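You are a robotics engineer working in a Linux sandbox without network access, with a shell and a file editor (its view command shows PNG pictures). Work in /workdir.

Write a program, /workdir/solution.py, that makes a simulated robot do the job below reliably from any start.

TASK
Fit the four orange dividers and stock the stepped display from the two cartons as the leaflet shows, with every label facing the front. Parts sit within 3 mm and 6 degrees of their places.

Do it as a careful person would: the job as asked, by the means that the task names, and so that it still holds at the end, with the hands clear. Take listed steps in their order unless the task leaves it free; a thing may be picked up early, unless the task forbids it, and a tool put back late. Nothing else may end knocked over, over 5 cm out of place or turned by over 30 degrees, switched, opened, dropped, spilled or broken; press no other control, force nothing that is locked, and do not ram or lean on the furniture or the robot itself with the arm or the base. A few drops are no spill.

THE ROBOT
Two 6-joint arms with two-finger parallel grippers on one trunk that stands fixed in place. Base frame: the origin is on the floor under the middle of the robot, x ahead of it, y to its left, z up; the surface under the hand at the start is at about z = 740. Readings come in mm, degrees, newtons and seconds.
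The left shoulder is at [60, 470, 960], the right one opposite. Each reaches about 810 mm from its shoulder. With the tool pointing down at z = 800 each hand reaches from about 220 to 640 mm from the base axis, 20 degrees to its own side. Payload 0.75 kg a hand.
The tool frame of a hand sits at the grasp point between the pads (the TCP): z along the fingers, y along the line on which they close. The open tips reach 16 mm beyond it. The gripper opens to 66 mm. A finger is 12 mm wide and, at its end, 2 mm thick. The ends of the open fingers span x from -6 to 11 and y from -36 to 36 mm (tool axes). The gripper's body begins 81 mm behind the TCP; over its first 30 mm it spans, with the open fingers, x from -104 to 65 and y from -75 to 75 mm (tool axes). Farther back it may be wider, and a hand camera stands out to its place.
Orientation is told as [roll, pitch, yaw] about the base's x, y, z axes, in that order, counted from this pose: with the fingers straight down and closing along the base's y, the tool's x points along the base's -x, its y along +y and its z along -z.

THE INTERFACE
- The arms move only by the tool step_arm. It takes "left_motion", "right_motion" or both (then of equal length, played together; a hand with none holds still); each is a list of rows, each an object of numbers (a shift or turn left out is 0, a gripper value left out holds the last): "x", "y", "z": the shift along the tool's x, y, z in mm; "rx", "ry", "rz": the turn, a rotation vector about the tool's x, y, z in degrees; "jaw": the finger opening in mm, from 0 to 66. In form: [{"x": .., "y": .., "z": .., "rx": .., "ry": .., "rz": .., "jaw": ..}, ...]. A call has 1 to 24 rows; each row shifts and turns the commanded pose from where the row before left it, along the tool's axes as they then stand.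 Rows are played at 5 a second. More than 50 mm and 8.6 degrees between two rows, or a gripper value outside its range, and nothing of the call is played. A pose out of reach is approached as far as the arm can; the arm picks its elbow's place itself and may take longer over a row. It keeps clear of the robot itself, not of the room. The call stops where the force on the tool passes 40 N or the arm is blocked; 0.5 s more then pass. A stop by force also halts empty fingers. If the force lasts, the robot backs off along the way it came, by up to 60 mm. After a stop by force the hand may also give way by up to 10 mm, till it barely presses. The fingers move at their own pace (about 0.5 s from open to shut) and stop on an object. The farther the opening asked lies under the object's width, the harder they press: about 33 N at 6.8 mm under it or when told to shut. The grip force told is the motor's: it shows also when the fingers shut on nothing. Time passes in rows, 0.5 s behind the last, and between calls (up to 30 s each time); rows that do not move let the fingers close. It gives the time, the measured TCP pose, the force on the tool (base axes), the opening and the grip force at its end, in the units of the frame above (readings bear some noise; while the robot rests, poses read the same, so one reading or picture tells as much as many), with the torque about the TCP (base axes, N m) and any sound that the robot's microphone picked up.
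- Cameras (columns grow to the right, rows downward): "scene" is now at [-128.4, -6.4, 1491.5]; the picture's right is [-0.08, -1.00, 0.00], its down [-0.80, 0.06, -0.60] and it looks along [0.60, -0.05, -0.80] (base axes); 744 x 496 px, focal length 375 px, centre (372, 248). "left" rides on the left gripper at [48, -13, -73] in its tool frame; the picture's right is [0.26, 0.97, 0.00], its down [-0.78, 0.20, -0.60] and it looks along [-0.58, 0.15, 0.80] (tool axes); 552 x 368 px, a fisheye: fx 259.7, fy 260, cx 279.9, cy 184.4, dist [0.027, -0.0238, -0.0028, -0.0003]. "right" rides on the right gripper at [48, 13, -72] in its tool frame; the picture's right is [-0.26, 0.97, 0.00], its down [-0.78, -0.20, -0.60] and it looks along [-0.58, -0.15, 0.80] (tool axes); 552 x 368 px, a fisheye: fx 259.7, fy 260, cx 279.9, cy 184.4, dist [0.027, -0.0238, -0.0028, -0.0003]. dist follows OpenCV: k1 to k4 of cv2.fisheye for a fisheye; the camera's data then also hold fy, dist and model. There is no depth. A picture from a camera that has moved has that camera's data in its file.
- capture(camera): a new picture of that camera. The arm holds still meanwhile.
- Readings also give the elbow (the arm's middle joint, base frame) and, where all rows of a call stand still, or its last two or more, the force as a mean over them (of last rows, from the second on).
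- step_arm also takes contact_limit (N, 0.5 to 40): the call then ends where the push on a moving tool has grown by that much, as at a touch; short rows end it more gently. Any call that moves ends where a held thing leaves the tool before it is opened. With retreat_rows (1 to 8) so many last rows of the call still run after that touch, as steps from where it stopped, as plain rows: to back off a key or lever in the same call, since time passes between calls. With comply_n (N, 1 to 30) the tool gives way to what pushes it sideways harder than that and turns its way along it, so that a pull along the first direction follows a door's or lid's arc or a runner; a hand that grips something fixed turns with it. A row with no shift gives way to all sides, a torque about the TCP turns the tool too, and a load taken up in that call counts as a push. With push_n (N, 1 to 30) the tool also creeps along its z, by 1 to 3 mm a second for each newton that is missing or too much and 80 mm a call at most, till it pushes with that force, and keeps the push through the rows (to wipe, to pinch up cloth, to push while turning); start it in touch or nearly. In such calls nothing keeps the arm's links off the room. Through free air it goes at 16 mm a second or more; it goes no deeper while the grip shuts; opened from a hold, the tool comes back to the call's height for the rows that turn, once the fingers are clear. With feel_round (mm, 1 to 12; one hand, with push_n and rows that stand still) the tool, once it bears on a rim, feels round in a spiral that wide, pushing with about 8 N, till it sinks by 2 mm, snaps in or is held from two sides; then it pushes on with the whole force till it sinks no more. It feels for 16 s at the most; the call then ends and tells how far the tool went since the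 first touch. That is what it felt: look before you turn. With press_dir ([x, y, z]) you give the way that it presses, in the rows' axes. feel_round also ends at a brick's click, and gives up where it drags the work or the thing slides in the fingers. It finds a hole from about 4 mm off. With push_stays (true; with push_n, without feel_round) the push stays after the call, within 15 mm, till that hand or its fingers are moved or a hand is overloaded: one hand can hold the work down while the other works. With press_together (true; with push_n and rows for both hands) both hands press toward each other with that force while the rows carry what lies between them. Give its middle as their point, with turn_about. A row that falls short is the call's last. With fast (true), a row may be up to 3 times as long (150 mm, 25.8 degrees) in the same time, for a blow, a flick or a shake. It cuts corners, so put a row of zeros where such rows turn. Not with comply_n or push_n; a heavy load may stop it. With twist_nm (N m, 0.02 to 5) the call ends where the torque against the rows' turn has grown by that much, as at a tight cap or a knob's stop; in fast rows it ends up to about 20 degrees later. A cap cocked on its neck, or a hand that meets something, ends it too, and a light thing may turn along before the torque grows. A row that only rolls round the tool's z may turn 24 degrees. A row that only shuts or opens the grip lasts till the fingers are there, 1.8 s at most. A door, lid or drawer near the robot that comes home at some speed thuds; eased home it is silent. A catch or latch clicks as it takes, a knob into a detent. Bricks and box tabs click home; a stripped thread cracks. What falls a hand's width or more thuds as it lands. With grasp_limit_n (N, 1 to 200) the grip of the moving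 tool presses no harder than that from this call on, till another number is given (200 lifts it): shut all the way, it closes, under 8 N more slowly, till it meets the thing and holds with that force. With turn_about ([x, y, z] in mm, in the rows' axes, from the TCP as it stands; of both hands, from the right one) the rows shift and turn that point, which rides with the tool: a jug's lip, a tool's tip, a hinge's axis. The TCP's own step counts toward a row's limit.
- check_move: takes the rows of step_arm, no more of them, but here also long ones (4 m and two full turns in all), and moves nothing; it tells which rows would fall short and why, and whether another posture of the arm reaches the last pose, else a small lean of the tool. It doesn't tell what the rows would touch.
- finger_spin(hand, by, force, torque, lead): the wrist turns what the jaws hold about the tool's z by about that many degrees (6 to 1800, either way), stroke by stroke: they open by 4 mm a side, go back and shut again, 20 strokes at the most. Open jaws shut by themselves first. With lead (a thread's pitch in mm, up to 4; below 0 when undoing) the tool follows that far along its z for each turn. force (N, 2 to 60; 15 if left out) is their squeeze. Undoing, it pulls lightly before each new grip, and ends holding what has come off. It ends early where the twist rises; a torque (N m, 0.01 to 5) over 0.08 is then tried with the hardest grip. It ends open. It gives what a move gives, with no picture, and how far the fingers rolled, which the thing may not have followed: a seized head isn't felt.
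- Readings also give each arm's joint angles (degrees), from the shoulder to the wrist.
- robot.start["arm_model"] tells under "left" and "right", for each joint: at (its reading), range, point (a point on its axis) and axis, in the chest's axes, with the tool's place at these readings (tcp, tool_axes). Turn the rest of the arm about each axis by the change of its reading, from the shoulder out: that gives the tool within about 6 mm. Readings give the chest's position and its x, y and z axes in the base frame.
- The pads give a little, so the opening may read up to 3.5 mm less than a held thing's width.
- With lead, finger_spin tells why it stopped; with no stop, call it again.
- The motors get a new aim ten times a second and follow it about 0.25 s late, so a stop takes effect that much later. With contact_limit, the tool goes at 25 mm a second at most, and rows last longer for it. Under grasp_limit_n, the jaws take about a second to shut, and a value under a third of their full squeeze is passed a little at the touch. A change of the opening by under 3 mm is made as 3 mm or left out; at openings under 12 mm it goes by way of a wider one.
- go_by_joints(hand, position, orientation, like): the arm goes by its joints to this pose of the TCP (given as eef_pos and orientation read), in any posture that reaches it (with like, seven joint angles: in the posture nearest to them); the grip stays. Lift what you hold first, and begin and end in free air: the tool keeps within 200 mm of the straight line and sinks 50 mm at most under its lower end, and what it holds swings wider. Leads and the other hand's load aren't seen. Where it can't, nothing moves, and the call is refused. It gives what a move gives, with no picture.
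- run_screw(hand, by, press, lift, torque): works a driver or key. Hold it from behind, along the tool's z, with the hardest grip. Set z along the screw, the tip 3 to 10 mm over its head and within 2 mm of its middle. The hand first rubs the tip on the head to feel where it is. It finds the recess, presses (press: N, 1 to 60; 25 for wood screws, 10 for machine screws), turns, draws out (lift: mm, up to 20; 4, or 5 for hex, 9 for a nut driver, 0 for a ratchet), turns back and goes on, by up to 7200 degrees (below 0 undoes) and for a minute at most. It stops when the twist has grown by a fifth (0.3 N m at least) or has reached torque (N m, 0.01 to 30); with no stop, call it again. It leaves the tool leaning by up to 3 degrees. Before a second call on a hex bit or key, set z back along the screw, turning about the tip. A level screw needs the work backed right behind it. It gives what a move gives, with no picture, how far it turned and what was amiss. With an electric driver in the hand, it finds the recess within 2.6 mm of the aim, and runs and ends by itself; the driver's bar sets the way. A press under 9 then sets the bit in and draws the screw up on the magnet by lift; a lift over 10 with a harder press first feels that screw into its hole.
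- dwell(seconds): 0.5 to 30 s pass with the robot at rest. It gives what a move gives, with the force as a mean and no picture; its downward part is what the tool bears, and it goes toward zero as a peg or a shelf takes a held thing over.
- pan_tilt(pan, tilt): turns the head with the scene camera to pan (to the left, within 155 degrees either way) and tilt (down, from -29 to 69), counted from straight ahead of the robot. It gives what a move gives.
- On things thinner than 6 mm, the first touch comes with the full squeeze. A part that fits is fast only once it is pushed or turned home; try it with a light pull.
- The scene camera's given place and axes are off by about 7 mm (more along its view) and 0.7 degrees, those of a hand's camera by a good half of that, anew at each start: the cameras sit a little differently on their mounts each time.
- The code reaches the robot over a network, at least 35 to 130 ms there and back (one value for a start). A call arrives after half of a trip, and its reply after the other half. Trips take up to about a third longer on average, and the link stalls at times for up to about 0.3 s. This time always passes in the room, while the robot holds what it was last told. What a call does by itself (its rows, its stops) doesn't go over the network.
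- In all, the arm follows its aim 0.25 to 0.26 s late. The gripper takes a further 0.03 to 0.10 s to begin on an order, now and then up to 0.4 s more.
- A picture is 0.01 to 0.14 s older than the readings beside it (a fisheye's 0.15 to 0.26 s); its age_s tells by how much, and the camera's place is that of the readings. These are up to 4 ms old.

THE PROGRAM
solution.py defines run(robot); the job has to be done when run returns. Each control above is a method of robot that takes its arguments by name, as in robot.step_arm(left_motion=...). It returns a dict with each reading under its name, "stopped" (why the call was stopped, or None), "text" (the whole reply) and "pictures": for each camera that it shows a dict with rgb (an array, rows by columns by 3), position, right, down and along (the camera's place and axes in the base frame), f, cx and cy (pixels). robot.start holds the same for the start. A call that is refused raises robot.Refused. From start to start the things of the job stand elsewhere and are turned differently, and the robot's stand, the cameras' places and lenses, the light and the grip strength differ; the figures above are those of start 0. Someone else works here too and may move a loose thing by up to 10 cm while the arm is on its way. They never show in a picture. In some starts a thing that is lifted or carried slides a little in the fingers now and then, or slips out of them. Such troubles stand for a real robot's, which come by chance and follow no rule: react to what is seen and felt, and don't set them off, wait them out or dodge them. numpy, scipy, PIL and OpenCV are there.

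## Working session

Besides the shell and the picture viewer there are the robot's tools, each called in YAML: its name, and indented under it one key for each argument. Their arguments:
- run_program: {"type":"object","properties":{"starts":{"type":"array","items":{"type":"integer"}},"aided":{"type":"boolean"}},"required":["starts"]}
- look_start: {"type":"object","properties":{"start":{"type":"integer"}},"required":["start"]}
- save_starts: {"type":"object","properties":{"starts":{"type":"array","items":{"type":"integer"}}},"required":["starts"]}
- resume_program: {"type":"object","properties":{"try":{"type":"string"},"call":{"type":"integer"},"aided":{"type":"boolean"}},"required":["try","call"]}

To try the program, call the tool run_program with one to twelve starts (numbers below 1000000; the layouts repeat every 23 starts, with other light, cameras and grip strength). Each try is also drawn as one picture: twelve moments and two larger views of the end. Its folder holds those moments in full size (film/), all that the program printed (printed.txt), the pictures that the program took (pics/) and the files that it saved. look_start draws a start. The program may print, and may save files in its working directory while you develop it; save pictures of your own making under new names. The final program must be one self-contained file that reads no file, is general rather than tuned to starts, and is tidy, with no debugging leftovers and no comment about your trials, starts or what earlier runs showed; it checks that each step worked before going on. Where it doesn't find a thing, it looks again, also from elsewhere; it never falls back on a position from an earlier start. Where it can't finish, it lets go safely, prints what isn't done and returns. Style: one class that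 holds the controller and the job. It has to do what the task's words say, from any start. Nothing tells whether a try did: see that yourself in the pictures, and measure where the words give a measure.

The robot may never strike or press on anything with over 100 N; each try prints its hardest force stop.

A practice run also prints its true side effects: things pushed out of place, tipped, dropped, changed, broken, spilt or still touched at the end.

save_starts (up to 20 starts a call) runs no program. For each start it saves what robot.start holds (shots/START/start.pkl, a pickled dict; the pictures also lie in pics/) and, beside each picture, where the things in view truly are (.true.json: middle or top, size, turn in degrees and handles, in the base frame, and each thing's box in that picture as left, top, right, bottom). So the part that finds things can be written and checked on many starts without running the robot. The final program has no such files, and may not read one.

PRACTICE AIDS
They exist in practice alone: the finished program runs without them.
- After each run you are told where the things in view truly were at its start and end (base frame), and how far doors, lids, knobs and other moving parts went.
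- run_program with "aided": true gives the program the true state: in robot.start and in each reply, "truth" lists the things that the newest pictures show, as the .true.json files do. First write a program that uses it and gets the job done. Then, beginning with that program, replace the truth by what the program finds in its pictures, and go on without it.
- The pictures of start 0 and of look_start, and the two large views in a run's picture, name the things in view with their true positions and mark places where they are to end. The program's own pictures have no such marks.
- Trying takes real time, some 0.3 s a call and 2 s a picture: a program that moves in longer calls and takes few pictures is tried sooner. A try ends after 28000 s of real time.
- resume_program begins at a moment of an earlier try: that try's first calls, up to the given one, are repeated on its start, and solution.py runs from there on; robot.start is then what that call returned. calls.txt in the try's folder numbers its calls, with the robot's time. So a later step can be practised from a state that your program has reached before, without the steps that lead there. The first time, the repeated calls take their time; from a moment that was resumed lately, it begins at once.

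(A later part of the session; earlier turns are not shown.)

```bash
cd /workdir && ls -la . w runs && cat w/p1_geom.py w/p2_models.py w/p3_see.py
```

```text
.:
total 40
drwxr-xr-x  7 agent agent 4096 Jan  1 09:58 .
drwxr-xr-x 22 root  root  4096 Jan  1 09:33 ..
drwxr-xr-x  2 agent agent 4096 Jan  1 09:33 pics
drwxr-xr-x  6 agent agent 4096 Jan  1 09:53 runs
drwxr-xr-x 28 agent agent 4096 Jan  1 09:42 shots
-rw-r--r--  1 agent agent 5937 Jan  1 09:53 solution.py
drwxr-xr-x  3 agent agent 4096 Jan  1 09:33 start0
drwxr-xr-x  2 agent agent 4096 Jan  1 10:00 w

runs:
total 24
drwxr-xr-x 6 agent agent 4096 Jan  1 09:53 .
drwxr-xr-x 7 agent agent 4096 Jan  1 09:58 ..
drwxr-xr-x 3 agent agent 4096 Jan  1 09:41 002_start1
drwxr-xr-x 4 agent agent 4096 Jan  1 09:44 004_start0
drwxr-xr-x 4 agent agent 4096 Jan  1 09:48 005_start20
drwxr-xr-x 4 agent agent 4096 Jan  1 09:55 006_start10

w:
total 253996
drwxr-xr-x 2 agent agent     4096 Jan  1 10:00 .
drwxr-xr-x 7 agent agent     4096 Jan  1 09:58 ..
-rw-r--r-- 1 agent agent  2176388 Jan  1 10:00 a.png
-rw-r--r-- 1 agent agent  1096229 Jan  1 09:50 b.png
-rw-r--r-- 1 agent agent 81270609 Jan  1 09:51 ba0.pkl
-rw-r--r-- 1 agent agent 81377980 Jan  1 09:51 ba1.pkl
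-rw-r--r-- 1 agent agent 81413238 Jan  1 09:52 ba2.pkl
-rw-r--r-- 1 agent agent     2506 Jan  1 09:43 base.py
-rw-r--r-- 1 agent agent     7595 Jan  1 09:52 dba.py
-rw-r--r-- 1 agent agent      645 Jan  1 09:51 dba2.py
-rw-r--r-- 1 agent agent      946 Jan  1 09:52 dba3.py
-rw-r--r-- 1 agent agent     2435 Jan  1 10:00 dev.py
-rw-r--r-- 1 agent agent     3404 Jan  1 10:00 disp3.py
-rw-r--r-- 1 agent agent      924 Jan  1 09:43 e1.py
-rw-r--r-- 1 agent agent     2272 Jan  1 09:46 e2.py
-rw-r--r-- 1 agent agent     1826 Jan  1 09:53 e3.py
-rw-r--r-- 1 agent agent      511 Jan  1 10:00 fing.pkl
-rw-r--r-- 1 agent agent     1610 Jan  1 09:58 fing.py
-rw-r--r-- 1 agent agent     3112 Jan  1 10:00 fing2.py
-rw-r--r-- 1 agent agent     2193 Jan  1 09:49 geo.py
-rw-r--r-- 1 agent agent     1605 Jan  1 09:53 kin.py
-rw-r--r-- 1 agent agent  1794141 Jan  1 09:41 l1.png
-rw-r--r-- 1 agent agent  2195350 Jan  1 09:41 m0.png
-rw-r--r-- 1 agent agent  1852922 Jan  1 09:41 m12.png
-rw-r--r-- 1 agent agent  2057033 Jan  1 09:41 m16.png
-rw-r--r-- 1 agent agent  2139634 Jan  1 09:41 m4.png
-rw-r--r-- 1 agent agent  1974019 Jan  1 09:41 m8.png
-rw-r--r-- 1 agent agent   203264 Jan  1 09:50 mask_left.npy
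-rw-r--r-- 1 agent agent   203264 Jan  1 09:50 mask_right.npy
-rw-r--r-- 1 agent agent      733 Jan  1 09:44 mo.py
-rw-r--r-- 1 agent agent      373 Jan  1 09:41 mont.py
-rw-r--r-- 1 agent agent   177778 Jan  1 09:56 p.png
-rw-r--r-- 1 agent agent     6195 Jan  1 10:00 p1_geom.py
-rw-r--r-- 1 agent agent       89 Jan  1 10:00 p2_models.py
-rw-r--r-- 1 agent agent     5282 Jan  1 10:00 p3_see.py
-rw-r--r-- 1 agent agent      929 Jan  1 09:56 plot.py
-rw-r--r-- 1 agent agent     4414 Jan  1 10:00 poses005.pkl
-rw-r--r-- 1 agent agent      712 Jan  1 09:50 sfm.py
-rw-r--r-- 1 agent agent      831 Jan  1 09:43 tr.py
-rw-r--r-- 1 agent agent      633 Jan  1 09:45 zoom.py
import base64
from types import SimpleNamespace as Record

import cv2
import numpy as np
from scipy.optimize import least_squares
from scipy.spatial import ConvexHull
from scipy.spatial.transform import Rotation

# ------------------------------------------------------------------ poses (mm, degrees)

X, Y, Z = np.eye(3)


def pose(place=(0, 0, 0), turn=(0, 0, 0)):
    """4x4 pose from a place and a rotation vector or matrix."""
    turn = np.asarray(turn, float)
    out = np.eye(4)
    out[:3, :3] = turn if turn.ndim == 2 else Rotation.from_rotvec(turn, degrees=True).as_matrix()
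    out[:3, 3] = place
    return out


def inverse(frame):
    return pose(-frame[:3, 3] @ frame[:3, :3], frame[:3, :3].T)


def carry(frame, points):
    return points @ frame[:3, :3].T + frame[:3, 3]


def shifted(frame, shift):
    return pose(frame[:3, 3] + shift, frame[:3, :3])


def nudged(frame, step, pivot=None):
    """The frame shifted by step[:3] and turned by step[3:] about the pivot, in world axes."""
    pivot = frame[:3, 3] if pivot is None else pivot
    return pose(pivot + step[:3], step[3:]) @ shifted(frame, -pivot)


def difference(start, goal):
    """The step for which nudged(start, step) is the goal."""
    turn = Rotation.from_matrix(goal[:3, :3] @ start[:3, :3].T).as_rotvec(degrees=True)
    return np.r_[goal[:3, 3] - start[:3, 3], turn]


def between(start, goal, share):
    return nudged(start, difference(start, goal) * share)


def heading(frame):
    return np.degrees(np.arctan2(frame[1, 0], frame[0, 0]))


def lean(frame):
    return np.degrees(np.arccos(np.clip(frame[2, 2], -1, 1)))


def wrapped(angle, period=360):
    return (angle + period / 2) % period - period / 2


def norm(vectors):
    return np.linalg.norm(vectors, axis=-1)


def unit(vectors):
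    return vectors / (norm(vectors)[..., None] + 1e-12)


# ------------------------------------------------------------------ shapes made of convex solids


def block(xs, ys, zs):
    return np.array([(x, y, z) for x in xs for y in ys for z in zs], float)


def ring(angles, deep, wide, squareness=2.0):
    """Points of an oval; angle 0 is its front, on the -x side."""
    c, s = np.cos(np.radians(angles)), np.sin(np.radians(angles))
    radius = (np.abs(c / deep) ** squareness + np.abs(s / wide) ** squareness) ** (-1 / squareness)
    return np.stack([-c * radius, -s * radius], -1)


def drum(*levels):
    """Corners of a round solid; each level is its height and the arguments of ring."""
    angles = np.arange(5, 360, 10)
    return np.vstack([np.c_[ring(angles, *size), np.full(len(angles), z)] for z, *size in levels])


def shape(parts, spacing=3.0):
    """Face planes and edge samples of convex solids, each given as (corners, colour)."""
    planes, samples = [], []
    for index, (corners, _) in enumerate(parts):
        hull = ConvexHull(corners)
        faces = hull.equations
        planes.append(faces[np.unique(faces.round(3) + 0.0, axis=0, return_index=True)[1]])
        for face, (triangle, neighbours) in enumerate(zip(hull.simplices, hull.neighbors)):
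            for opposite, other in enumerate(neighbours):
                a, b = corners[np.delete(triangle, opposite)]
                count = round(norm(b - a) / spacing + 0.3)
                if other > face and count and faces[face, :3] @ faces[other, :3] < 0.9995:
                    rest = np.r_[(b - a) / count, faces[face, :3], faces[other, :3], index]
                    points = a + np.outer((np.arange(count) + 0.5) / count, b - a)
                    samples.append(np.c_[points, np.tile(rest, (count, 1))])
    samples = np.vstack(samples)
    corners = np.vstack([part[0] for part in parts])
    low, high = corners.min(0), corners.max(0)
    return Record(parts=parts, planes=np.vstack(planes).astype(np.float32),
                  firsts=np.cumsum([0] + [len(p) for p in planes[:-1]]),
                  colours=np.array([part[1] for part in parts], float),
                  edge=samples[:, :3], along=samples[:, 3:6], sides=samples[:, 6:12].reshape(-1, 2, 3),
                  owner=samples[:, 12].astype(int), corners=corners, low=low, high=high,
                  middle=(low + high) / 2, radius=norm(corners - (low + high) / 2).max(), prints=[])


def cast(origin, rays, things):
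    """For each ray the distance to the first hit, the thing, its solid and its colour."""
    depth = np.full(len(rays), np.inf)
    which, solid = np.full((2, len(rays)), -1)
    colour = np.tile(WOOD, (len(rays), 1))
    for index, thing in enumerate(things):
        form = thing.shape
        start, ways = carry(inverse(thing.pose), origin), rays @ thing.pose[:3, :3]
        ends = (np.array([form.low, form.high])[:, None] - start) / np.where(ways == 0, 1e-9, ways)
        near = np.flatnonzero(np.maximum(ends.min(0).max(1), 0) < ends.max(0).min(1) + 1)
        if not len(near):
            continue
        slope = ways[near].astype(np.float32) @ form.planes[:, :3].T
        slope[slope == 0] = 1e-9
        reach = -(form.planes @ np.r_[start, 1]).astype(np.float32) / slope
        enter = np.maximum.reduceat(np.where(slope < 0, reach, -np.inf), form.firsts, axis=1)
        leave = np.minimum.reduceat(np.where(slope > 0, reach, np.inf), form.firsts, axis=1)
        enter[(enter > leave) | (enter <= 0)] = np.inf
        first, distance = enter.argmin(1), enter.min(1)
        closer = distance < depth[near]
        hit = near[closer]
        depth[hit], which[hit], solid[hit] = distance[closer], index, first[closer]
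        colour[hit] = form.colours[first[closer]]
    return depth, which, solid, colour


def gaps(points, things, far=40.0):
    """How far each point is from the nearest of the things, up to far; negative inside."""
    gap = np.full(len(points), far)
    for thing in things:
        form, local = thing.shape, carry(inverse(thing.pose), points)
        near = np.flatnonzero(np.maximum(form.low - local, local - form.high).max(1) < far)
        if len(near):
            height = local[near].astype(np.float32) @ form.planes[:, :3].T + form.planes[:, 3]
            gap[near] = np.minimum(gap[near], np.maximum.reduceat(height, form.firsts, axis=1).min(1))
    return gap


LENS_RADIUS = 272
WHITE, WOOD, BLACK = (1, 1, 1), (0.75, 0.62, 0.47), (0.17, 0.17, 0.17)
# ------------------------------------------------------------------ pictures


def make_view(picture, frame=None):
    """A picture with its lens and the pose of its camera."""
    if frame is None:
        axes = np.array([picture['right'], picture['down'], picture['along']]).T
        frame = pose(picture['position'], Rotation.from_matrix(axes).as_matrix())
    image = np.asarray(picture['rgb'], np.float32)
    view = Record(image=image, pose=frame, dist=picture.get('dist'),
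                  focal=np.array([picture['f'], picture.get('fy', picture['f'])]),
                  centre=np.array([picture['cx'], picture['cy']]), free=np.zeros(image.shape[:2], np.uint8))
    view.free[3:-3, 3:-3] = 1
    if view.dist is not None:
        rows, columns = np.indices(view.free.shape)
        view.free[np.hypot(columns - view.centre[0], rows - view.centre[1]) > LENS_RADIUS] = 0
    return view


def bend(view, angle):
    return 1 + sum(k * angle ** (2 * n + 2) for n, k in enumerate(view.dist))


def project(view, points):
    local = (points - view.pose[:3, 3]) @ view.pose[:3, :3]
    if view.dist is None:
        return local[..., :2] / np.maximum(local[..., 2:], 1) * view.focal + view.centre
    off = norm(local[..., :2]) + 1e-9
    angle = np.minimum(np.arctan2(off, local[..., 2]), 1.45)
    return local[..., :2] * (angle * bend(view, angle) / off)[..., None] * view.focal + view.centre


def rays_of(view, pixels):
    flat = (pixels - view.centre) / view.focal
    if view.dist is not None:
        angle = off = norm(flat) + 1e-9
        for _ in range(5):
            angle = np.minimum(off / bend(view, angle), 1.45)
        flat = flat * (np.tan(angle) / off)[..., None]
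    return unit(np.concatenate([flat, np.ones_like(flat[..., :1])], -1)) @ view.pose[:3, :3].T


def lookup(image, pixels, method=cv2.INTER_LINEAR):
    """The image's values at any array of pixels; zero outside of it."""
    flat = np.asarray(pixels, np.float32).reshape(-1, 2)
    padded = np.resize(flat, (len(flat) // 1024 + 1, 1024, 2))
    values = cv2.remap(image, padded, None, method).reshape(-1, *image.shape[2:])
    return values[:len(flat)].reshape(*pixels.shape[:-1], *image.shape[2:])


def is_free(view, pixels):
    return lookup(view.free, pixels, cv2.INTER_NEAREST) > 0


def pixel_rates(view, points, pivot):
    """How the points' pixels move with each of the six numbers of a nudge: (points, 2, 6)."""
    base = project(view, points)
    shift = np.stack([project(view, points + 0.05 * axis) - base for axis in (X, Y, Z)], -1) / 0.05
    return np.concatenate([shift, np.radians(np.cross((points - pivot)[:, None], shift))], -1)


def outline(view, thing, others):
    """The samples of the thing's edges that should show as a change of colour."""
    form, eye = thing.shape, view.pose[:3, 3]
    facing = np.einsum('nsk,nk->ns', form.sides, carry(inverse(thing.pose), eye) - form.edge) > 0
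    index = np.flatnonzero(facing[:, 0] != facing[:, 1])
    index = index[is_free(view, project(view, carry(thing.pose, form.edge[index])))]

    def moved(by):
        return project(view, carry(thing.pose, form.edge[index] + by))

    pixels = moved(0)
    along = (moved(0.1 * form.along[index]) - pixels) * 10
    normals = unit(along[:, ::-1] * [-1, 1])
    normals *= np.sign(((moved(0.1 * form.sides[index].sum(1)) - pixels) * normals).sum(1))[:, None]
    probes = pixels + np.array([-2, -0.3, 0.3, 2])[:, None, None] * normals
    _, which, solid, colour = cast(eye, rays_of(view, probes.reshape(-1, 2)), [thing] + others)
    which, solid, colour = which.reshape(4, -1), solid.reshape(4, -1), colour.reshape(4, -1, 3)
    keep = ((which[1] == 0) & (solid[1] == form.owner[index]) & (norm(colour[2] - colour[1]) > 0.15)
            & (norm(colour[0] - colour[1]) < 0.15) & (norm(colour[3] - colour[2]) < 0.15))
    return Record(index=index[keep], normals=normals[keep], inside=colour[1, keep], outside=colour[2, keep],
                  length=np.minimum(norm(along[keep]), 6))


def find_edges(view, pixels, marks, reach):
    """Looks along the marks' normals for their change of colour: offsets in pixels, and which were found."""
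    steps = np.arange(-reach - 1.5, reach + 1.6, 0.5)
    sideways = np.array([-1.2, 0, 1.2])[:, None, None, None] * (marks.normals[:, ::-1] * [-1, 1])[:, None]
    probes = pixels[:, None] + steps[:, None] * marks.normals[:, None] + sideways
    profile = lookup(view.image, probes, cv2.INTER_CUBIC).mean(0)
    change = marks.outside - marks.inside
    level = np.einsum('nsc,nc->ns', profile, unit(change))
    slope = level[:, 2:] - level[:, :-2]
    slope, steps = (slope[:, :-2] + 2 * slope[:, 1:-1] + slope[:, 2:]) / 4, steps[2:-2]
    peaks = (slope[:, 1:-1] >= slope[:, :-2]) & (slope[:, 1:-1] >= slope[:, 2:])
    best = (peaks * slope[:, 1:-1] * np.exp(-0.5 * (steps[1:-1] / reach) ** 2)).argmax(1) + 1
    rows = np.arange(len(best))
    before, peak, after = (slope[rows, best + k] for k in (-1, 0, 1))
    offsets = steps[best] + np.clip(0.25 * (before - after) / (before - 2 * peak + after - 1e-9), -0.5, 0.5)
    light = norm(profile[rows, best + 2]) / norm((marks.outside + marks.inside) / 2)
    strong = peak > np.maximum(2.0, 0.07 * light * norm(change))
    return offsets, peaks[rows, best - 1] & strong
```

```bash
cd /workdir && cat w/dev.py w/kin.py w/base.py w/disp3.py w/fing2.py
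```

```text
import sys, pickle, glob, json, os, time
for _f in sorted(glob.glob(os.path.dirname(os.path.abspath(__file__))+'/p[1-8]_*.py')): exec(compile(open(_f).read(),_f,'exec'))
np.set_printoptions(suppress=True, precision=2, linewidth=170)
def loadpic(f):
    f=f[:-4] if f.endswith('.png') else f
    d=json.load(open(f+'.json')); d['rgb']=cv2.imread(f+'.png')[:,:,::-1].copy(); return d
def save(n,im): cv2.imwrite(n,np.ascontiguousarray(im[...,::-1]))
def show(view,things,others=None,sc=2,g=.7,flip=True,roi=None):
    im=np.clip(view.image/np.percentile(view.image[...,1],97)*.9,0,1)**g*255
    im=cv2.resize(im.astype(np.uint8),None,fx=sc,fy=sc,interpolation=cv2.INTER_CUBIC)
    for t in things:
        m=outline(view,t,[o for o in (things if others is None else others) if o is not t]); px=project(view,carry(t.pose,t.shape.edge[m.index]))
        if not len(px): continue
        off,ok=find_edges(view,px,m,2)
        for u,k in zip(px,ok): cv2.circle(im,tuple((((u+.5)*sc-.5)*16).round().astype(int).tolist()),12,(0,255,0) if k else (255,0,0),-1,cv2.LINE_AA,4)
    if roi is not None: im=im[int(roi[1]*sc):int(roi[3]*sc),int(roi[0]*sc):int(roi[2]*sc)]
    return np.ascontiguousarray(im[::-1,::-1]) if flip and view.dist is not None else im
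def grid(ims,cols):
    H=max(i.shape[0] for i in ims); W=max(i.shape[1] for i in ims)
    ims=[cv2.copyMakeBorder(i,0,H-i.shape[0],0,W-i.shape[1],0) for i in ims]
    while len(ims)%cols: ims.append(np.zeros_like(ims[0]))
    return np.vstack([np.hstack(ims[i:i+cols]) for i in range(0,len(ims),cols)])
def edge_ids(form):
    """for each edge sample: the two corner indices (global) and the share between them"""
    out=np.zeros((len(form.edge),3)); base=0
    for k,(c,_) in enumerate(form.parts):
        for i in np.flatnonzero(form.owner==k):
            d=c-form.edge[i]; u=unit(form.along[i]); t=d@u; on=norm(d-t[:,None]*u)<1e-4
            a=np.flatnonzero(on&(t<0)); b=np.flatnonzero(on&(t>0)); a=a[t[a].argmax()]; b=b[t[b].argmin()]
            out[i]=base+a,base+b,-t[a]/(t[b]-t[a])
        base+=len(c)
    return out[:,0].astype(int),out[:,1].astype(int),out[:,2]
def param_rates(make,p,form):
    """d(edge sample)/d(param): (n,3,k)"""
    a,b,t=edge_ids(form); C=form.corners; out=[]
    for k in range(len(p)):
        q=np.array(p,float); q[k]+=.01; D=(np.vstack([x[0] for x in make(q)])-C)/.01; out.append(D[a]*(1-t[:,None])+D[b]*t[:,None])
    return np.stack(out,-1)
import numpy as np
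from scipy.spatial.transform import Rotation as Rot
SG={'left':-1,'right':1}
L1=np.hypot(300,60); A1=np.degrees(np.arctan2(60,300)); L2=300.; L3=199.8
def Rz(a): a=np.radians(a); c,s=np.cos(a),np.sin(a); return np.array([[c,-s,0],[s,c,0],[0,0,1]])
def Ry(a): a=np.radians(a); c,s=np.cos(a),np.sin(a); return np.array([[c,0,s],[0,1,0],[-s,0,c]])
def Rx(a): a=np.radians(a); c,s=np.cos(a),np.sin(a); return np.array([[1,0,0],[0,c,-s],[0,s,c]])
def fk(h,q):
    s=SG[h]; S=np.array([60,-470*s,960.]); B=Rz(s*q[0])
    E=S+B@Ry(q[1]+A1)[:,2]*L1; F=B@Ry(q[1]+q[2]); W=E+F[:,2]*L2
    R=F@Rz(s*q[3])@Ry(q[4])@Rz(s*q[5]); return W+R[:,2]*L3,R
def ik(h,p,R,flip=False):
    s=SG[h]; S=np.array([60,-470*s,960.]); d=np.asarray(p)-R[:,2]*L3-S
    az=np.degrees(np.arctan2(d[1],d[0])); r=np.hypot(d[0],d[1]); D=np.linalg.norm(d)
    c=(D*D-L1*L1-L2*L2)/(2*L1*L2)
    if abs(c)>1: return None
    b=np.arccos(c); u=np.degrees(np.arctan2(r,d[2])-np.arctan2(L2*np.sin(b),L1+L2*c))
    q2=u-A1; q3=np.degrees(b)+A1
    M=(Rz(az)@Ry(q2+q3)).T@R
    g=-1 if flip else 1
    q5=g*np.degrees(np.arccos(np.clip(M[2,2],-1,1)))
    q4=np.degrees(np.arctan2(g*M[1,2],g*M[0,2])); q6=np.degrees(np.arctan2(g*M[2,1],-g*M[2,0]))
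    return np.array([s*az,q2,q3,s*q4,q5,s*q6])
def jac(h,q):
    p,R=fk(h,q); J=np.zeros((6,6))
    for j in range(6):
        d=np.zeros(6); d[j]=1e-4; p2,R2=fk(h,q+d); J[:3,j]=(p2-p)/1e-4; J[3:,j]=Rot.from_matrix(R2@R.T).as_rotvec(degrees=True)/1e-4
    return J   # mm/deg, deg/deg
def torque(h,q,F,T):
    J=jac(h,q); return J[:3].T@np.array(F)*180/np.pi/1000+J[3:].T@np.array(T)
import numpy as np, pickle, time
from scipy.spatial.transform import Rotation as Rot
R0 = np.diag([-1., 1., -1.])
def ori2R(o): return Rot.from_euler('xyz', o, degrees=True).as_matrix() @ R0
def R2ori(R): return Rot.from_matrix(R @ R0.T).as_euler('xyz', degrees=True)
def toolR(az, pitch, roll=0):
    """az: heading, pitch: lean forward from straight down, roll about tool z"""
    return Rot.from_euler('z', az, degrees=True).as_matrix() @ Rot.from_euler('y', -pitch, degrees=True).as_matrix() @ R0 @ Rot.from_euler('z', roll, degrees=True).as_matrix()
class Ex:
    def __init__(s, robot):
        s.r = robot; s.last = robot.start; s.log = []
        s.cmd = {h: (np.array(s.last[h+'_eef_pos'], float), ori2R(s.last[h+'_orientation'])) for h in ('left', 'right')}
    def rec(s, tag, rep):
        d = {k: v for k, v in rep.items() if k != 'pictures'}
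        d['pictures'] = {c: dict(p) for c, p in rep.get('pictures', {}).items()} if tag.startswith('cap') else {}
        d['tag'] = tag; d['cmd'] = dict(s.cmd); s.log.append(d)
    def rows(s, h, p, R, step=35, turn=7, n=None):
        p0, Ra = s.cmd[h]; p = np.array(p, float)
        rv = Rot.from_matrix(Ra.T @ R).as_rotvec(degrees=True)
        n = n or max(1, int(np.ceil(max(np.linalg.norm(p-p0)/step, np.linalg.norm(rv)/turn))))
        out = []; Rc = Ra
        for i in range(n):
            d = Rc.T @ (p-p0)/n
            out.append(dict(x=d[0], y=d[1], z=d[2], rx=rv[0]/n, ry=rv[1]/n, rz=rv[2]/n))
            Rc = Rc @ Rot.from_rotvec(rv/n, degrees=True).as_matrix()
        s.cmd[h] = (p, R)
        return [{k: float(v) for k, v in r.items()} for r in out]
    def go(s, h, p, R, jaw=None, step=35, turn=7, n=None, quiet=False, **kw):
        rows = s.rows(h, p, R, step, turn, n)
        if jaw is not None: rows[0]['jaw'] = jaw
        for i in range(0, len(rows), 24):
            rep = s.r.step_arm(**{h+'_motion': rows[i:i+24]}, **kw)
            s.last = rep
            if rep['stopped']: print('STOP', rep['stopped']); break
        s.rec('go '+h, rep)
        e = np.array(rep[h+'_eef_pos'])-p
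        ea = Rot.from_matrix(ori2R(rep[h+'_orientation']) @ R.T).as_rotvec(degrees=True)
        if not quiet: print(h, np.round(p, 1), 'err', e.round(1), ea.round(1), 'q', rep[h+'_joint angles'], 'F', rep[h+'_wrist_force'], 't', rep['time'])
        return rep
    def cap(s, c, tag=''):
        rep = s.r.capture(camera=c); s.rec('cap '+c+' '+tag, rep); return rep
    def save(s, n='log.pkl'): pickle.dump(s.log, open(n, 'wb'))
from dev import *
TEAL,YELLOW,SLATE,DARK,ORANGE,CARD=(.22,.47,.52),(.98,.92,.5),(.42,.46,.5),(.2,.2,.2),(.85,.3,.15),(.62,.46,.3)
P0=dict(W=212,Wo=222.3,x1=10,x2=87.4,x3=97.7,x4=174.8,x5=185.3,h1=23.9,s1=0.1,f1=10.9,h2=57.6,s2=45.4,f2=44.8,h3=117.2,s3=77.7,sw1=38.6,sw2=72.4,
   ya=31.7,yb=-126.3,so=6.3,si=3.4,sh1=23.8,sh2=57.5,sa1=10.1,sb1=86.9,sa2=97.8,sb2=174.3,se=3.2,t1=123.2,t2=-46.7,t3=-170.3,tw=19.6,ti=1.9,ui=1.4,
   rx=410-531,ry=-110+67,ra=29,gap=50,dh=56,dl=34,dt=2,sc=1)
keys=list(P0)
def make(p):
    g=Record(**dict(zip(keys,p))); B=[]; W=(-g.W,g.W)
    def b(*a): B.append((block(*a[:3])*g.sc,a[3]))
    b((0,g.x1),W,(0,g.h1),WHITE); b((g.x1,g.x2),W,(0,g.f1),WHITE); b((g.x2,g.x3),W,(0,g.h2),WHITE); b((g.x3,g.x4),W,(0,g.f2),WHITE); b((g.x4,g.x5),W,(0,g.h3),WHITE)
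    for y in((g.W,g.Wo),(-g.Wo,-g.W)): b((0,g.x2),y,(0,g.sw1),WHITE); b((g.x2,g.x5),y,(0,g.sw2),WHITE)
    b((-.05,0),W,(g.s1,g.h1),TEAL); b((g.x2-.05,g.x2),W,(g.s2,g.h2),TEAL); b((g.x4-.05,g.x4),W,(g.s3,g.h3),TEAL)
    for t in(g.t1,g.t2,g.t3): b((-.1,-.05),(t-g.tw,t+g.tw),(g.s1+g.ti,g.h1-g.ti),YELLOW); b((g.x2-.1,g.x2-.05),(t-g.tw,t+g.tw),(g.s2+g.ui,g.h2-g.ui),YELLOW)
    for y in(g.ya,g.yb):
        for a,c,f,h in((g.sa1,g.sb1,g.f1,g.sh1),(g.sa2,g.sb2,g.f2,g.sh2)):
            b((a,c),(y-g.so,y+g.so),(f,h),SLATE); b((a+g.se,c-g.se),(y-g.si,y+g.si),(h,h+.03),DARK)
    T=pose([g.rx,g.ry,0],[0,0,g.ra])
    B.append((carry(T,block((-40,40),(-95,95),(0,4))),CARD))
    for k in(-1.5,-.5,.5,1.5):
        y=k*g.gap; B.append((carry(T,block((-38,38),(y-6,y+6),(4,23))),CARD)); B.append((carry(T,block((-g.dl,g.dl),(y-g.dt,y+g.dt),(23,g.dh))),ORANGE))
    return B
import dba
cams,_=pickle.load(open('ba2.pkl','rb')); V=[]
for c in cams:
    v=make_view(loadpic('../runs/005_start20/pics/'+c.name),pose(c.p,c.R)); v.free&=c.mask; v.name=c.name; V.append(v)
V[16].pose=pose(cams[16].p0+[3,2,2],Rot.from_rotvec([-.6,.5,0],degrees=True).as_matrix()@cams[16].R0) if (Rot:=Rotation) else 0
p=np.array([P0[k] for k in keys],float)
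def step(rng,free,rdiv=None):
    global p
    form=shape(make(p),4); rates=param_rates(make,p,form)*np.array([k in free for k in keys]); th=Record(shape=form,pose=np.eye(4))
    K=len(p); N=K+6*len(V); A=np.eye(N)*.01; b=np.zeros(N); res=[]
    for i,v in enumerate(V):
        m=outline(v,th,[]); P=form.edge[m.index]; px=project(v,P); off,ok=find_edges(v,px,m,rng); col=form.colours[form.owner[m.index]]
        isd=norm(col-ORANGE)<.01; ok&=norm(col-CARD)>.01; s=np.full(len(P),max(.3,rng/5))
        if rdiv: o2,k2=find_edges(v,px,m,rdiv); off=np.where(isd,o2,off); ok=np.where(isd,k2,ok); s[isd]=rdiv/3
        ok&=~(isd&(P[:,2]<26))
        G=np.einsum('nk,nkj->nj',m.normals,pixel_rates(v,P,v.pose[:3,3])); J=np.c_[np.einsum('nk,nkj->nj',G[:,:3],rates[m.index]),-G]
        w=ok*m.length/20/(1+(off/s)**2)**2/s**2; o=K+6*i; ix=np.r_[:K,o:o+6]; A[np.ix_(ix,ix)]+=J.T@(J*w[:,None]); b[ix]+=J.T@(w*off); res.append(off[ok])
    A[:K,:K]+=np.eye(K)*.1; x=np.linalg.solve(A,b); p=p+x[:K]
    for i,v in enumerate(V): v.pose=nudged(v.pose,x[K+6*i:K+6*i+6])
    return np.median(abs(np.concatenate(res))).round(3)
for r in(8,8,5,5,3,3): print(step(r,['rx','ry','ra'],8),end=' ')
free=[k for k in keys if k not in('W','sc')]
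for r in(3,3,2,2,2,2): print(step(r,free),end=' ')
print({k:round(float(x),2) for k,x in zip(keys,p)})
pickle.dump({v.name:v.pose for v in V},open('poses005.pkl','wb'))
from dev import *
MOUNT={'right':pose([48,13,-71.7],[-25.76,-33.46,100.77]),'left':pose([48,-13,-71.7],[-31.2,-24.02,72.44])}
# distal hull (inner points first), proximal hull
D0=[(3,0,17),(-6,0,17),(3,2,17),(-6,2,17),(13,7,-35),(14,21,-35),(-33,8,-53),(-30,26,-53),(0,8,-53)]
prof=[(12,-33),(18,-39),(21,-46),(21,-53),(16,-60),(14,-80),(-30,-80),(-33,-57)]
p=np.r_[np.ravel(D0),np.ravel(prof),7,25.]
def make(p,sg=1):
    D=p[:27].reshape(9,3); pr=p[27:43].reshape(8,2); B=np.array([(x,y,z) for x,z in pr for y in p[43:45]])
    return [(D*[1,sg,1],BLACK),(B*[1,sg,1],BLACK)]
d='../runs/006_start10/pics/'
jaws=[65.9,56,46,36,26,16,8]
F={'right':[293,295,297,299,301,303,305],'left':[318,320,322,324,327,329,331]}
groups=[]
for h in F: groups.append(Record(h=h,name='s10',T=MOUNT[h].copy(),V=[(make_view(loadpic(d+'%d_%s'%(n,h))),j) for n,j in zip(F[h],jaws)]))
for i in list(range(25))+[46]:
    s=pickle.load(open(f'../shots/{i}/start.pkl','rb'))
    for h in F: groups.append(Record(h=h,name=i,T=MOUNT[h].copy(),V=[(make_view(s['pictures'][h]),65.9)]))
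p0=p.copy()
def step(rng,shape_free):
    global p
    forms={sg:shape(make(p,sg),2) for sg in(1,-1)}; rates={sg:param_rates(lambda q:make(q,sg),p,forms[sg]) for sg in forms}
    K=len(p); N=K+6*len(groups); A=np.zeros((N,N)); b=np.zeros(N); res=[]
    for gi,g in enumerate(groups):
        o=K+6*gi; rr=[]
        for v,j in g.V:
            v.pose=g.T; th={sg:Record(shape=forms[sg],pose=pose([0,sg*j/2,0])) for sg in forms}
            for sg in forms:
                m=outline(v,th[sg],[th[-sg]]); P=carry(th[sg].pose,forms[sg].edge[m.index]); px=project(v,P); off,ok=find_edges(v,px,m,rng)
                G=np.einsum('nk,nkj->nj',m.normals,pixel_rates(v,P,g.T[:3,3]))
                J=np.c_[np.einsum('nk,nkj->nj',G[:,:3],rates[sg][m.index])*shape_free,-G]; s=max(.5,rng/4); w=ok*m.length/20/(1+(off/s)**2)**2/s**2*np.where(forms[sg].owner[m.index]==0,1,.2)
                ix=np.r_[:K,o:o+6]; A[np.ix_(ix,ix)]+=J.T@(J*w[:,None]); b[ix]+=J.T@(w*off); rr.append(off[ok&(forms[sg].owner[m.index]==0)])
        W=1/np.array([3,3,3,.4,.4,.4])**2; A[o:o+6,o:o+6]+=np.diag(W); b[o:o+6]+=W*difference(g.T,MOUNT[g.h]); g.res=np.concatenate(rr); res.append(g.res)
    A[:K,:K]+=np.eye(K)*(1/5**2+.2); b[:K]+=(p0-p)/5**2*shape_free
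    x=np.linalg.solve(A,b); p=p+x[:K]
    for gi,g in enumerate(groups): g.T=nudged(g.T,x[K+6*gi:K+6*gi+6])
    return np.median(abs(np.concatenate(res)))
for rng in(24,24,20,16): print(step(rng,0),end=' ')
for rng in(16,16,12,12,8,8,8,6,6,4,4,4,3,3,3): print(step(rng,1).round(2),end=' ')
print(p[:27].reshape(9,3),p[27:43].reshape(8,2).T,p[43:])
E=np.array([difference(MOUNT[g.h],g.T) for g in groups]); print(E.mean(0),E.std(0)); print(E[:2],E[22:24]); print(np.array([np.median(abs(g.res)) for g in groups]))
pickle.dump(p,open('fing.pkl','wb'))
forms={sg:shape(make(p,sg),2) for sg in(1,-1)}
ims=[]
for g,k in((groups[0],0),(groups[0],5),(groups[1],2),(groups[5],0)):
    v,j=g.V[k]; ims.append(show(v,[Record(shape=forms[sg],pose=pose([0,sg*j/2,0])) for sg in forms],sc=1.4,g=.5,flip=False))
save('a.png',grid(ims,2))
```

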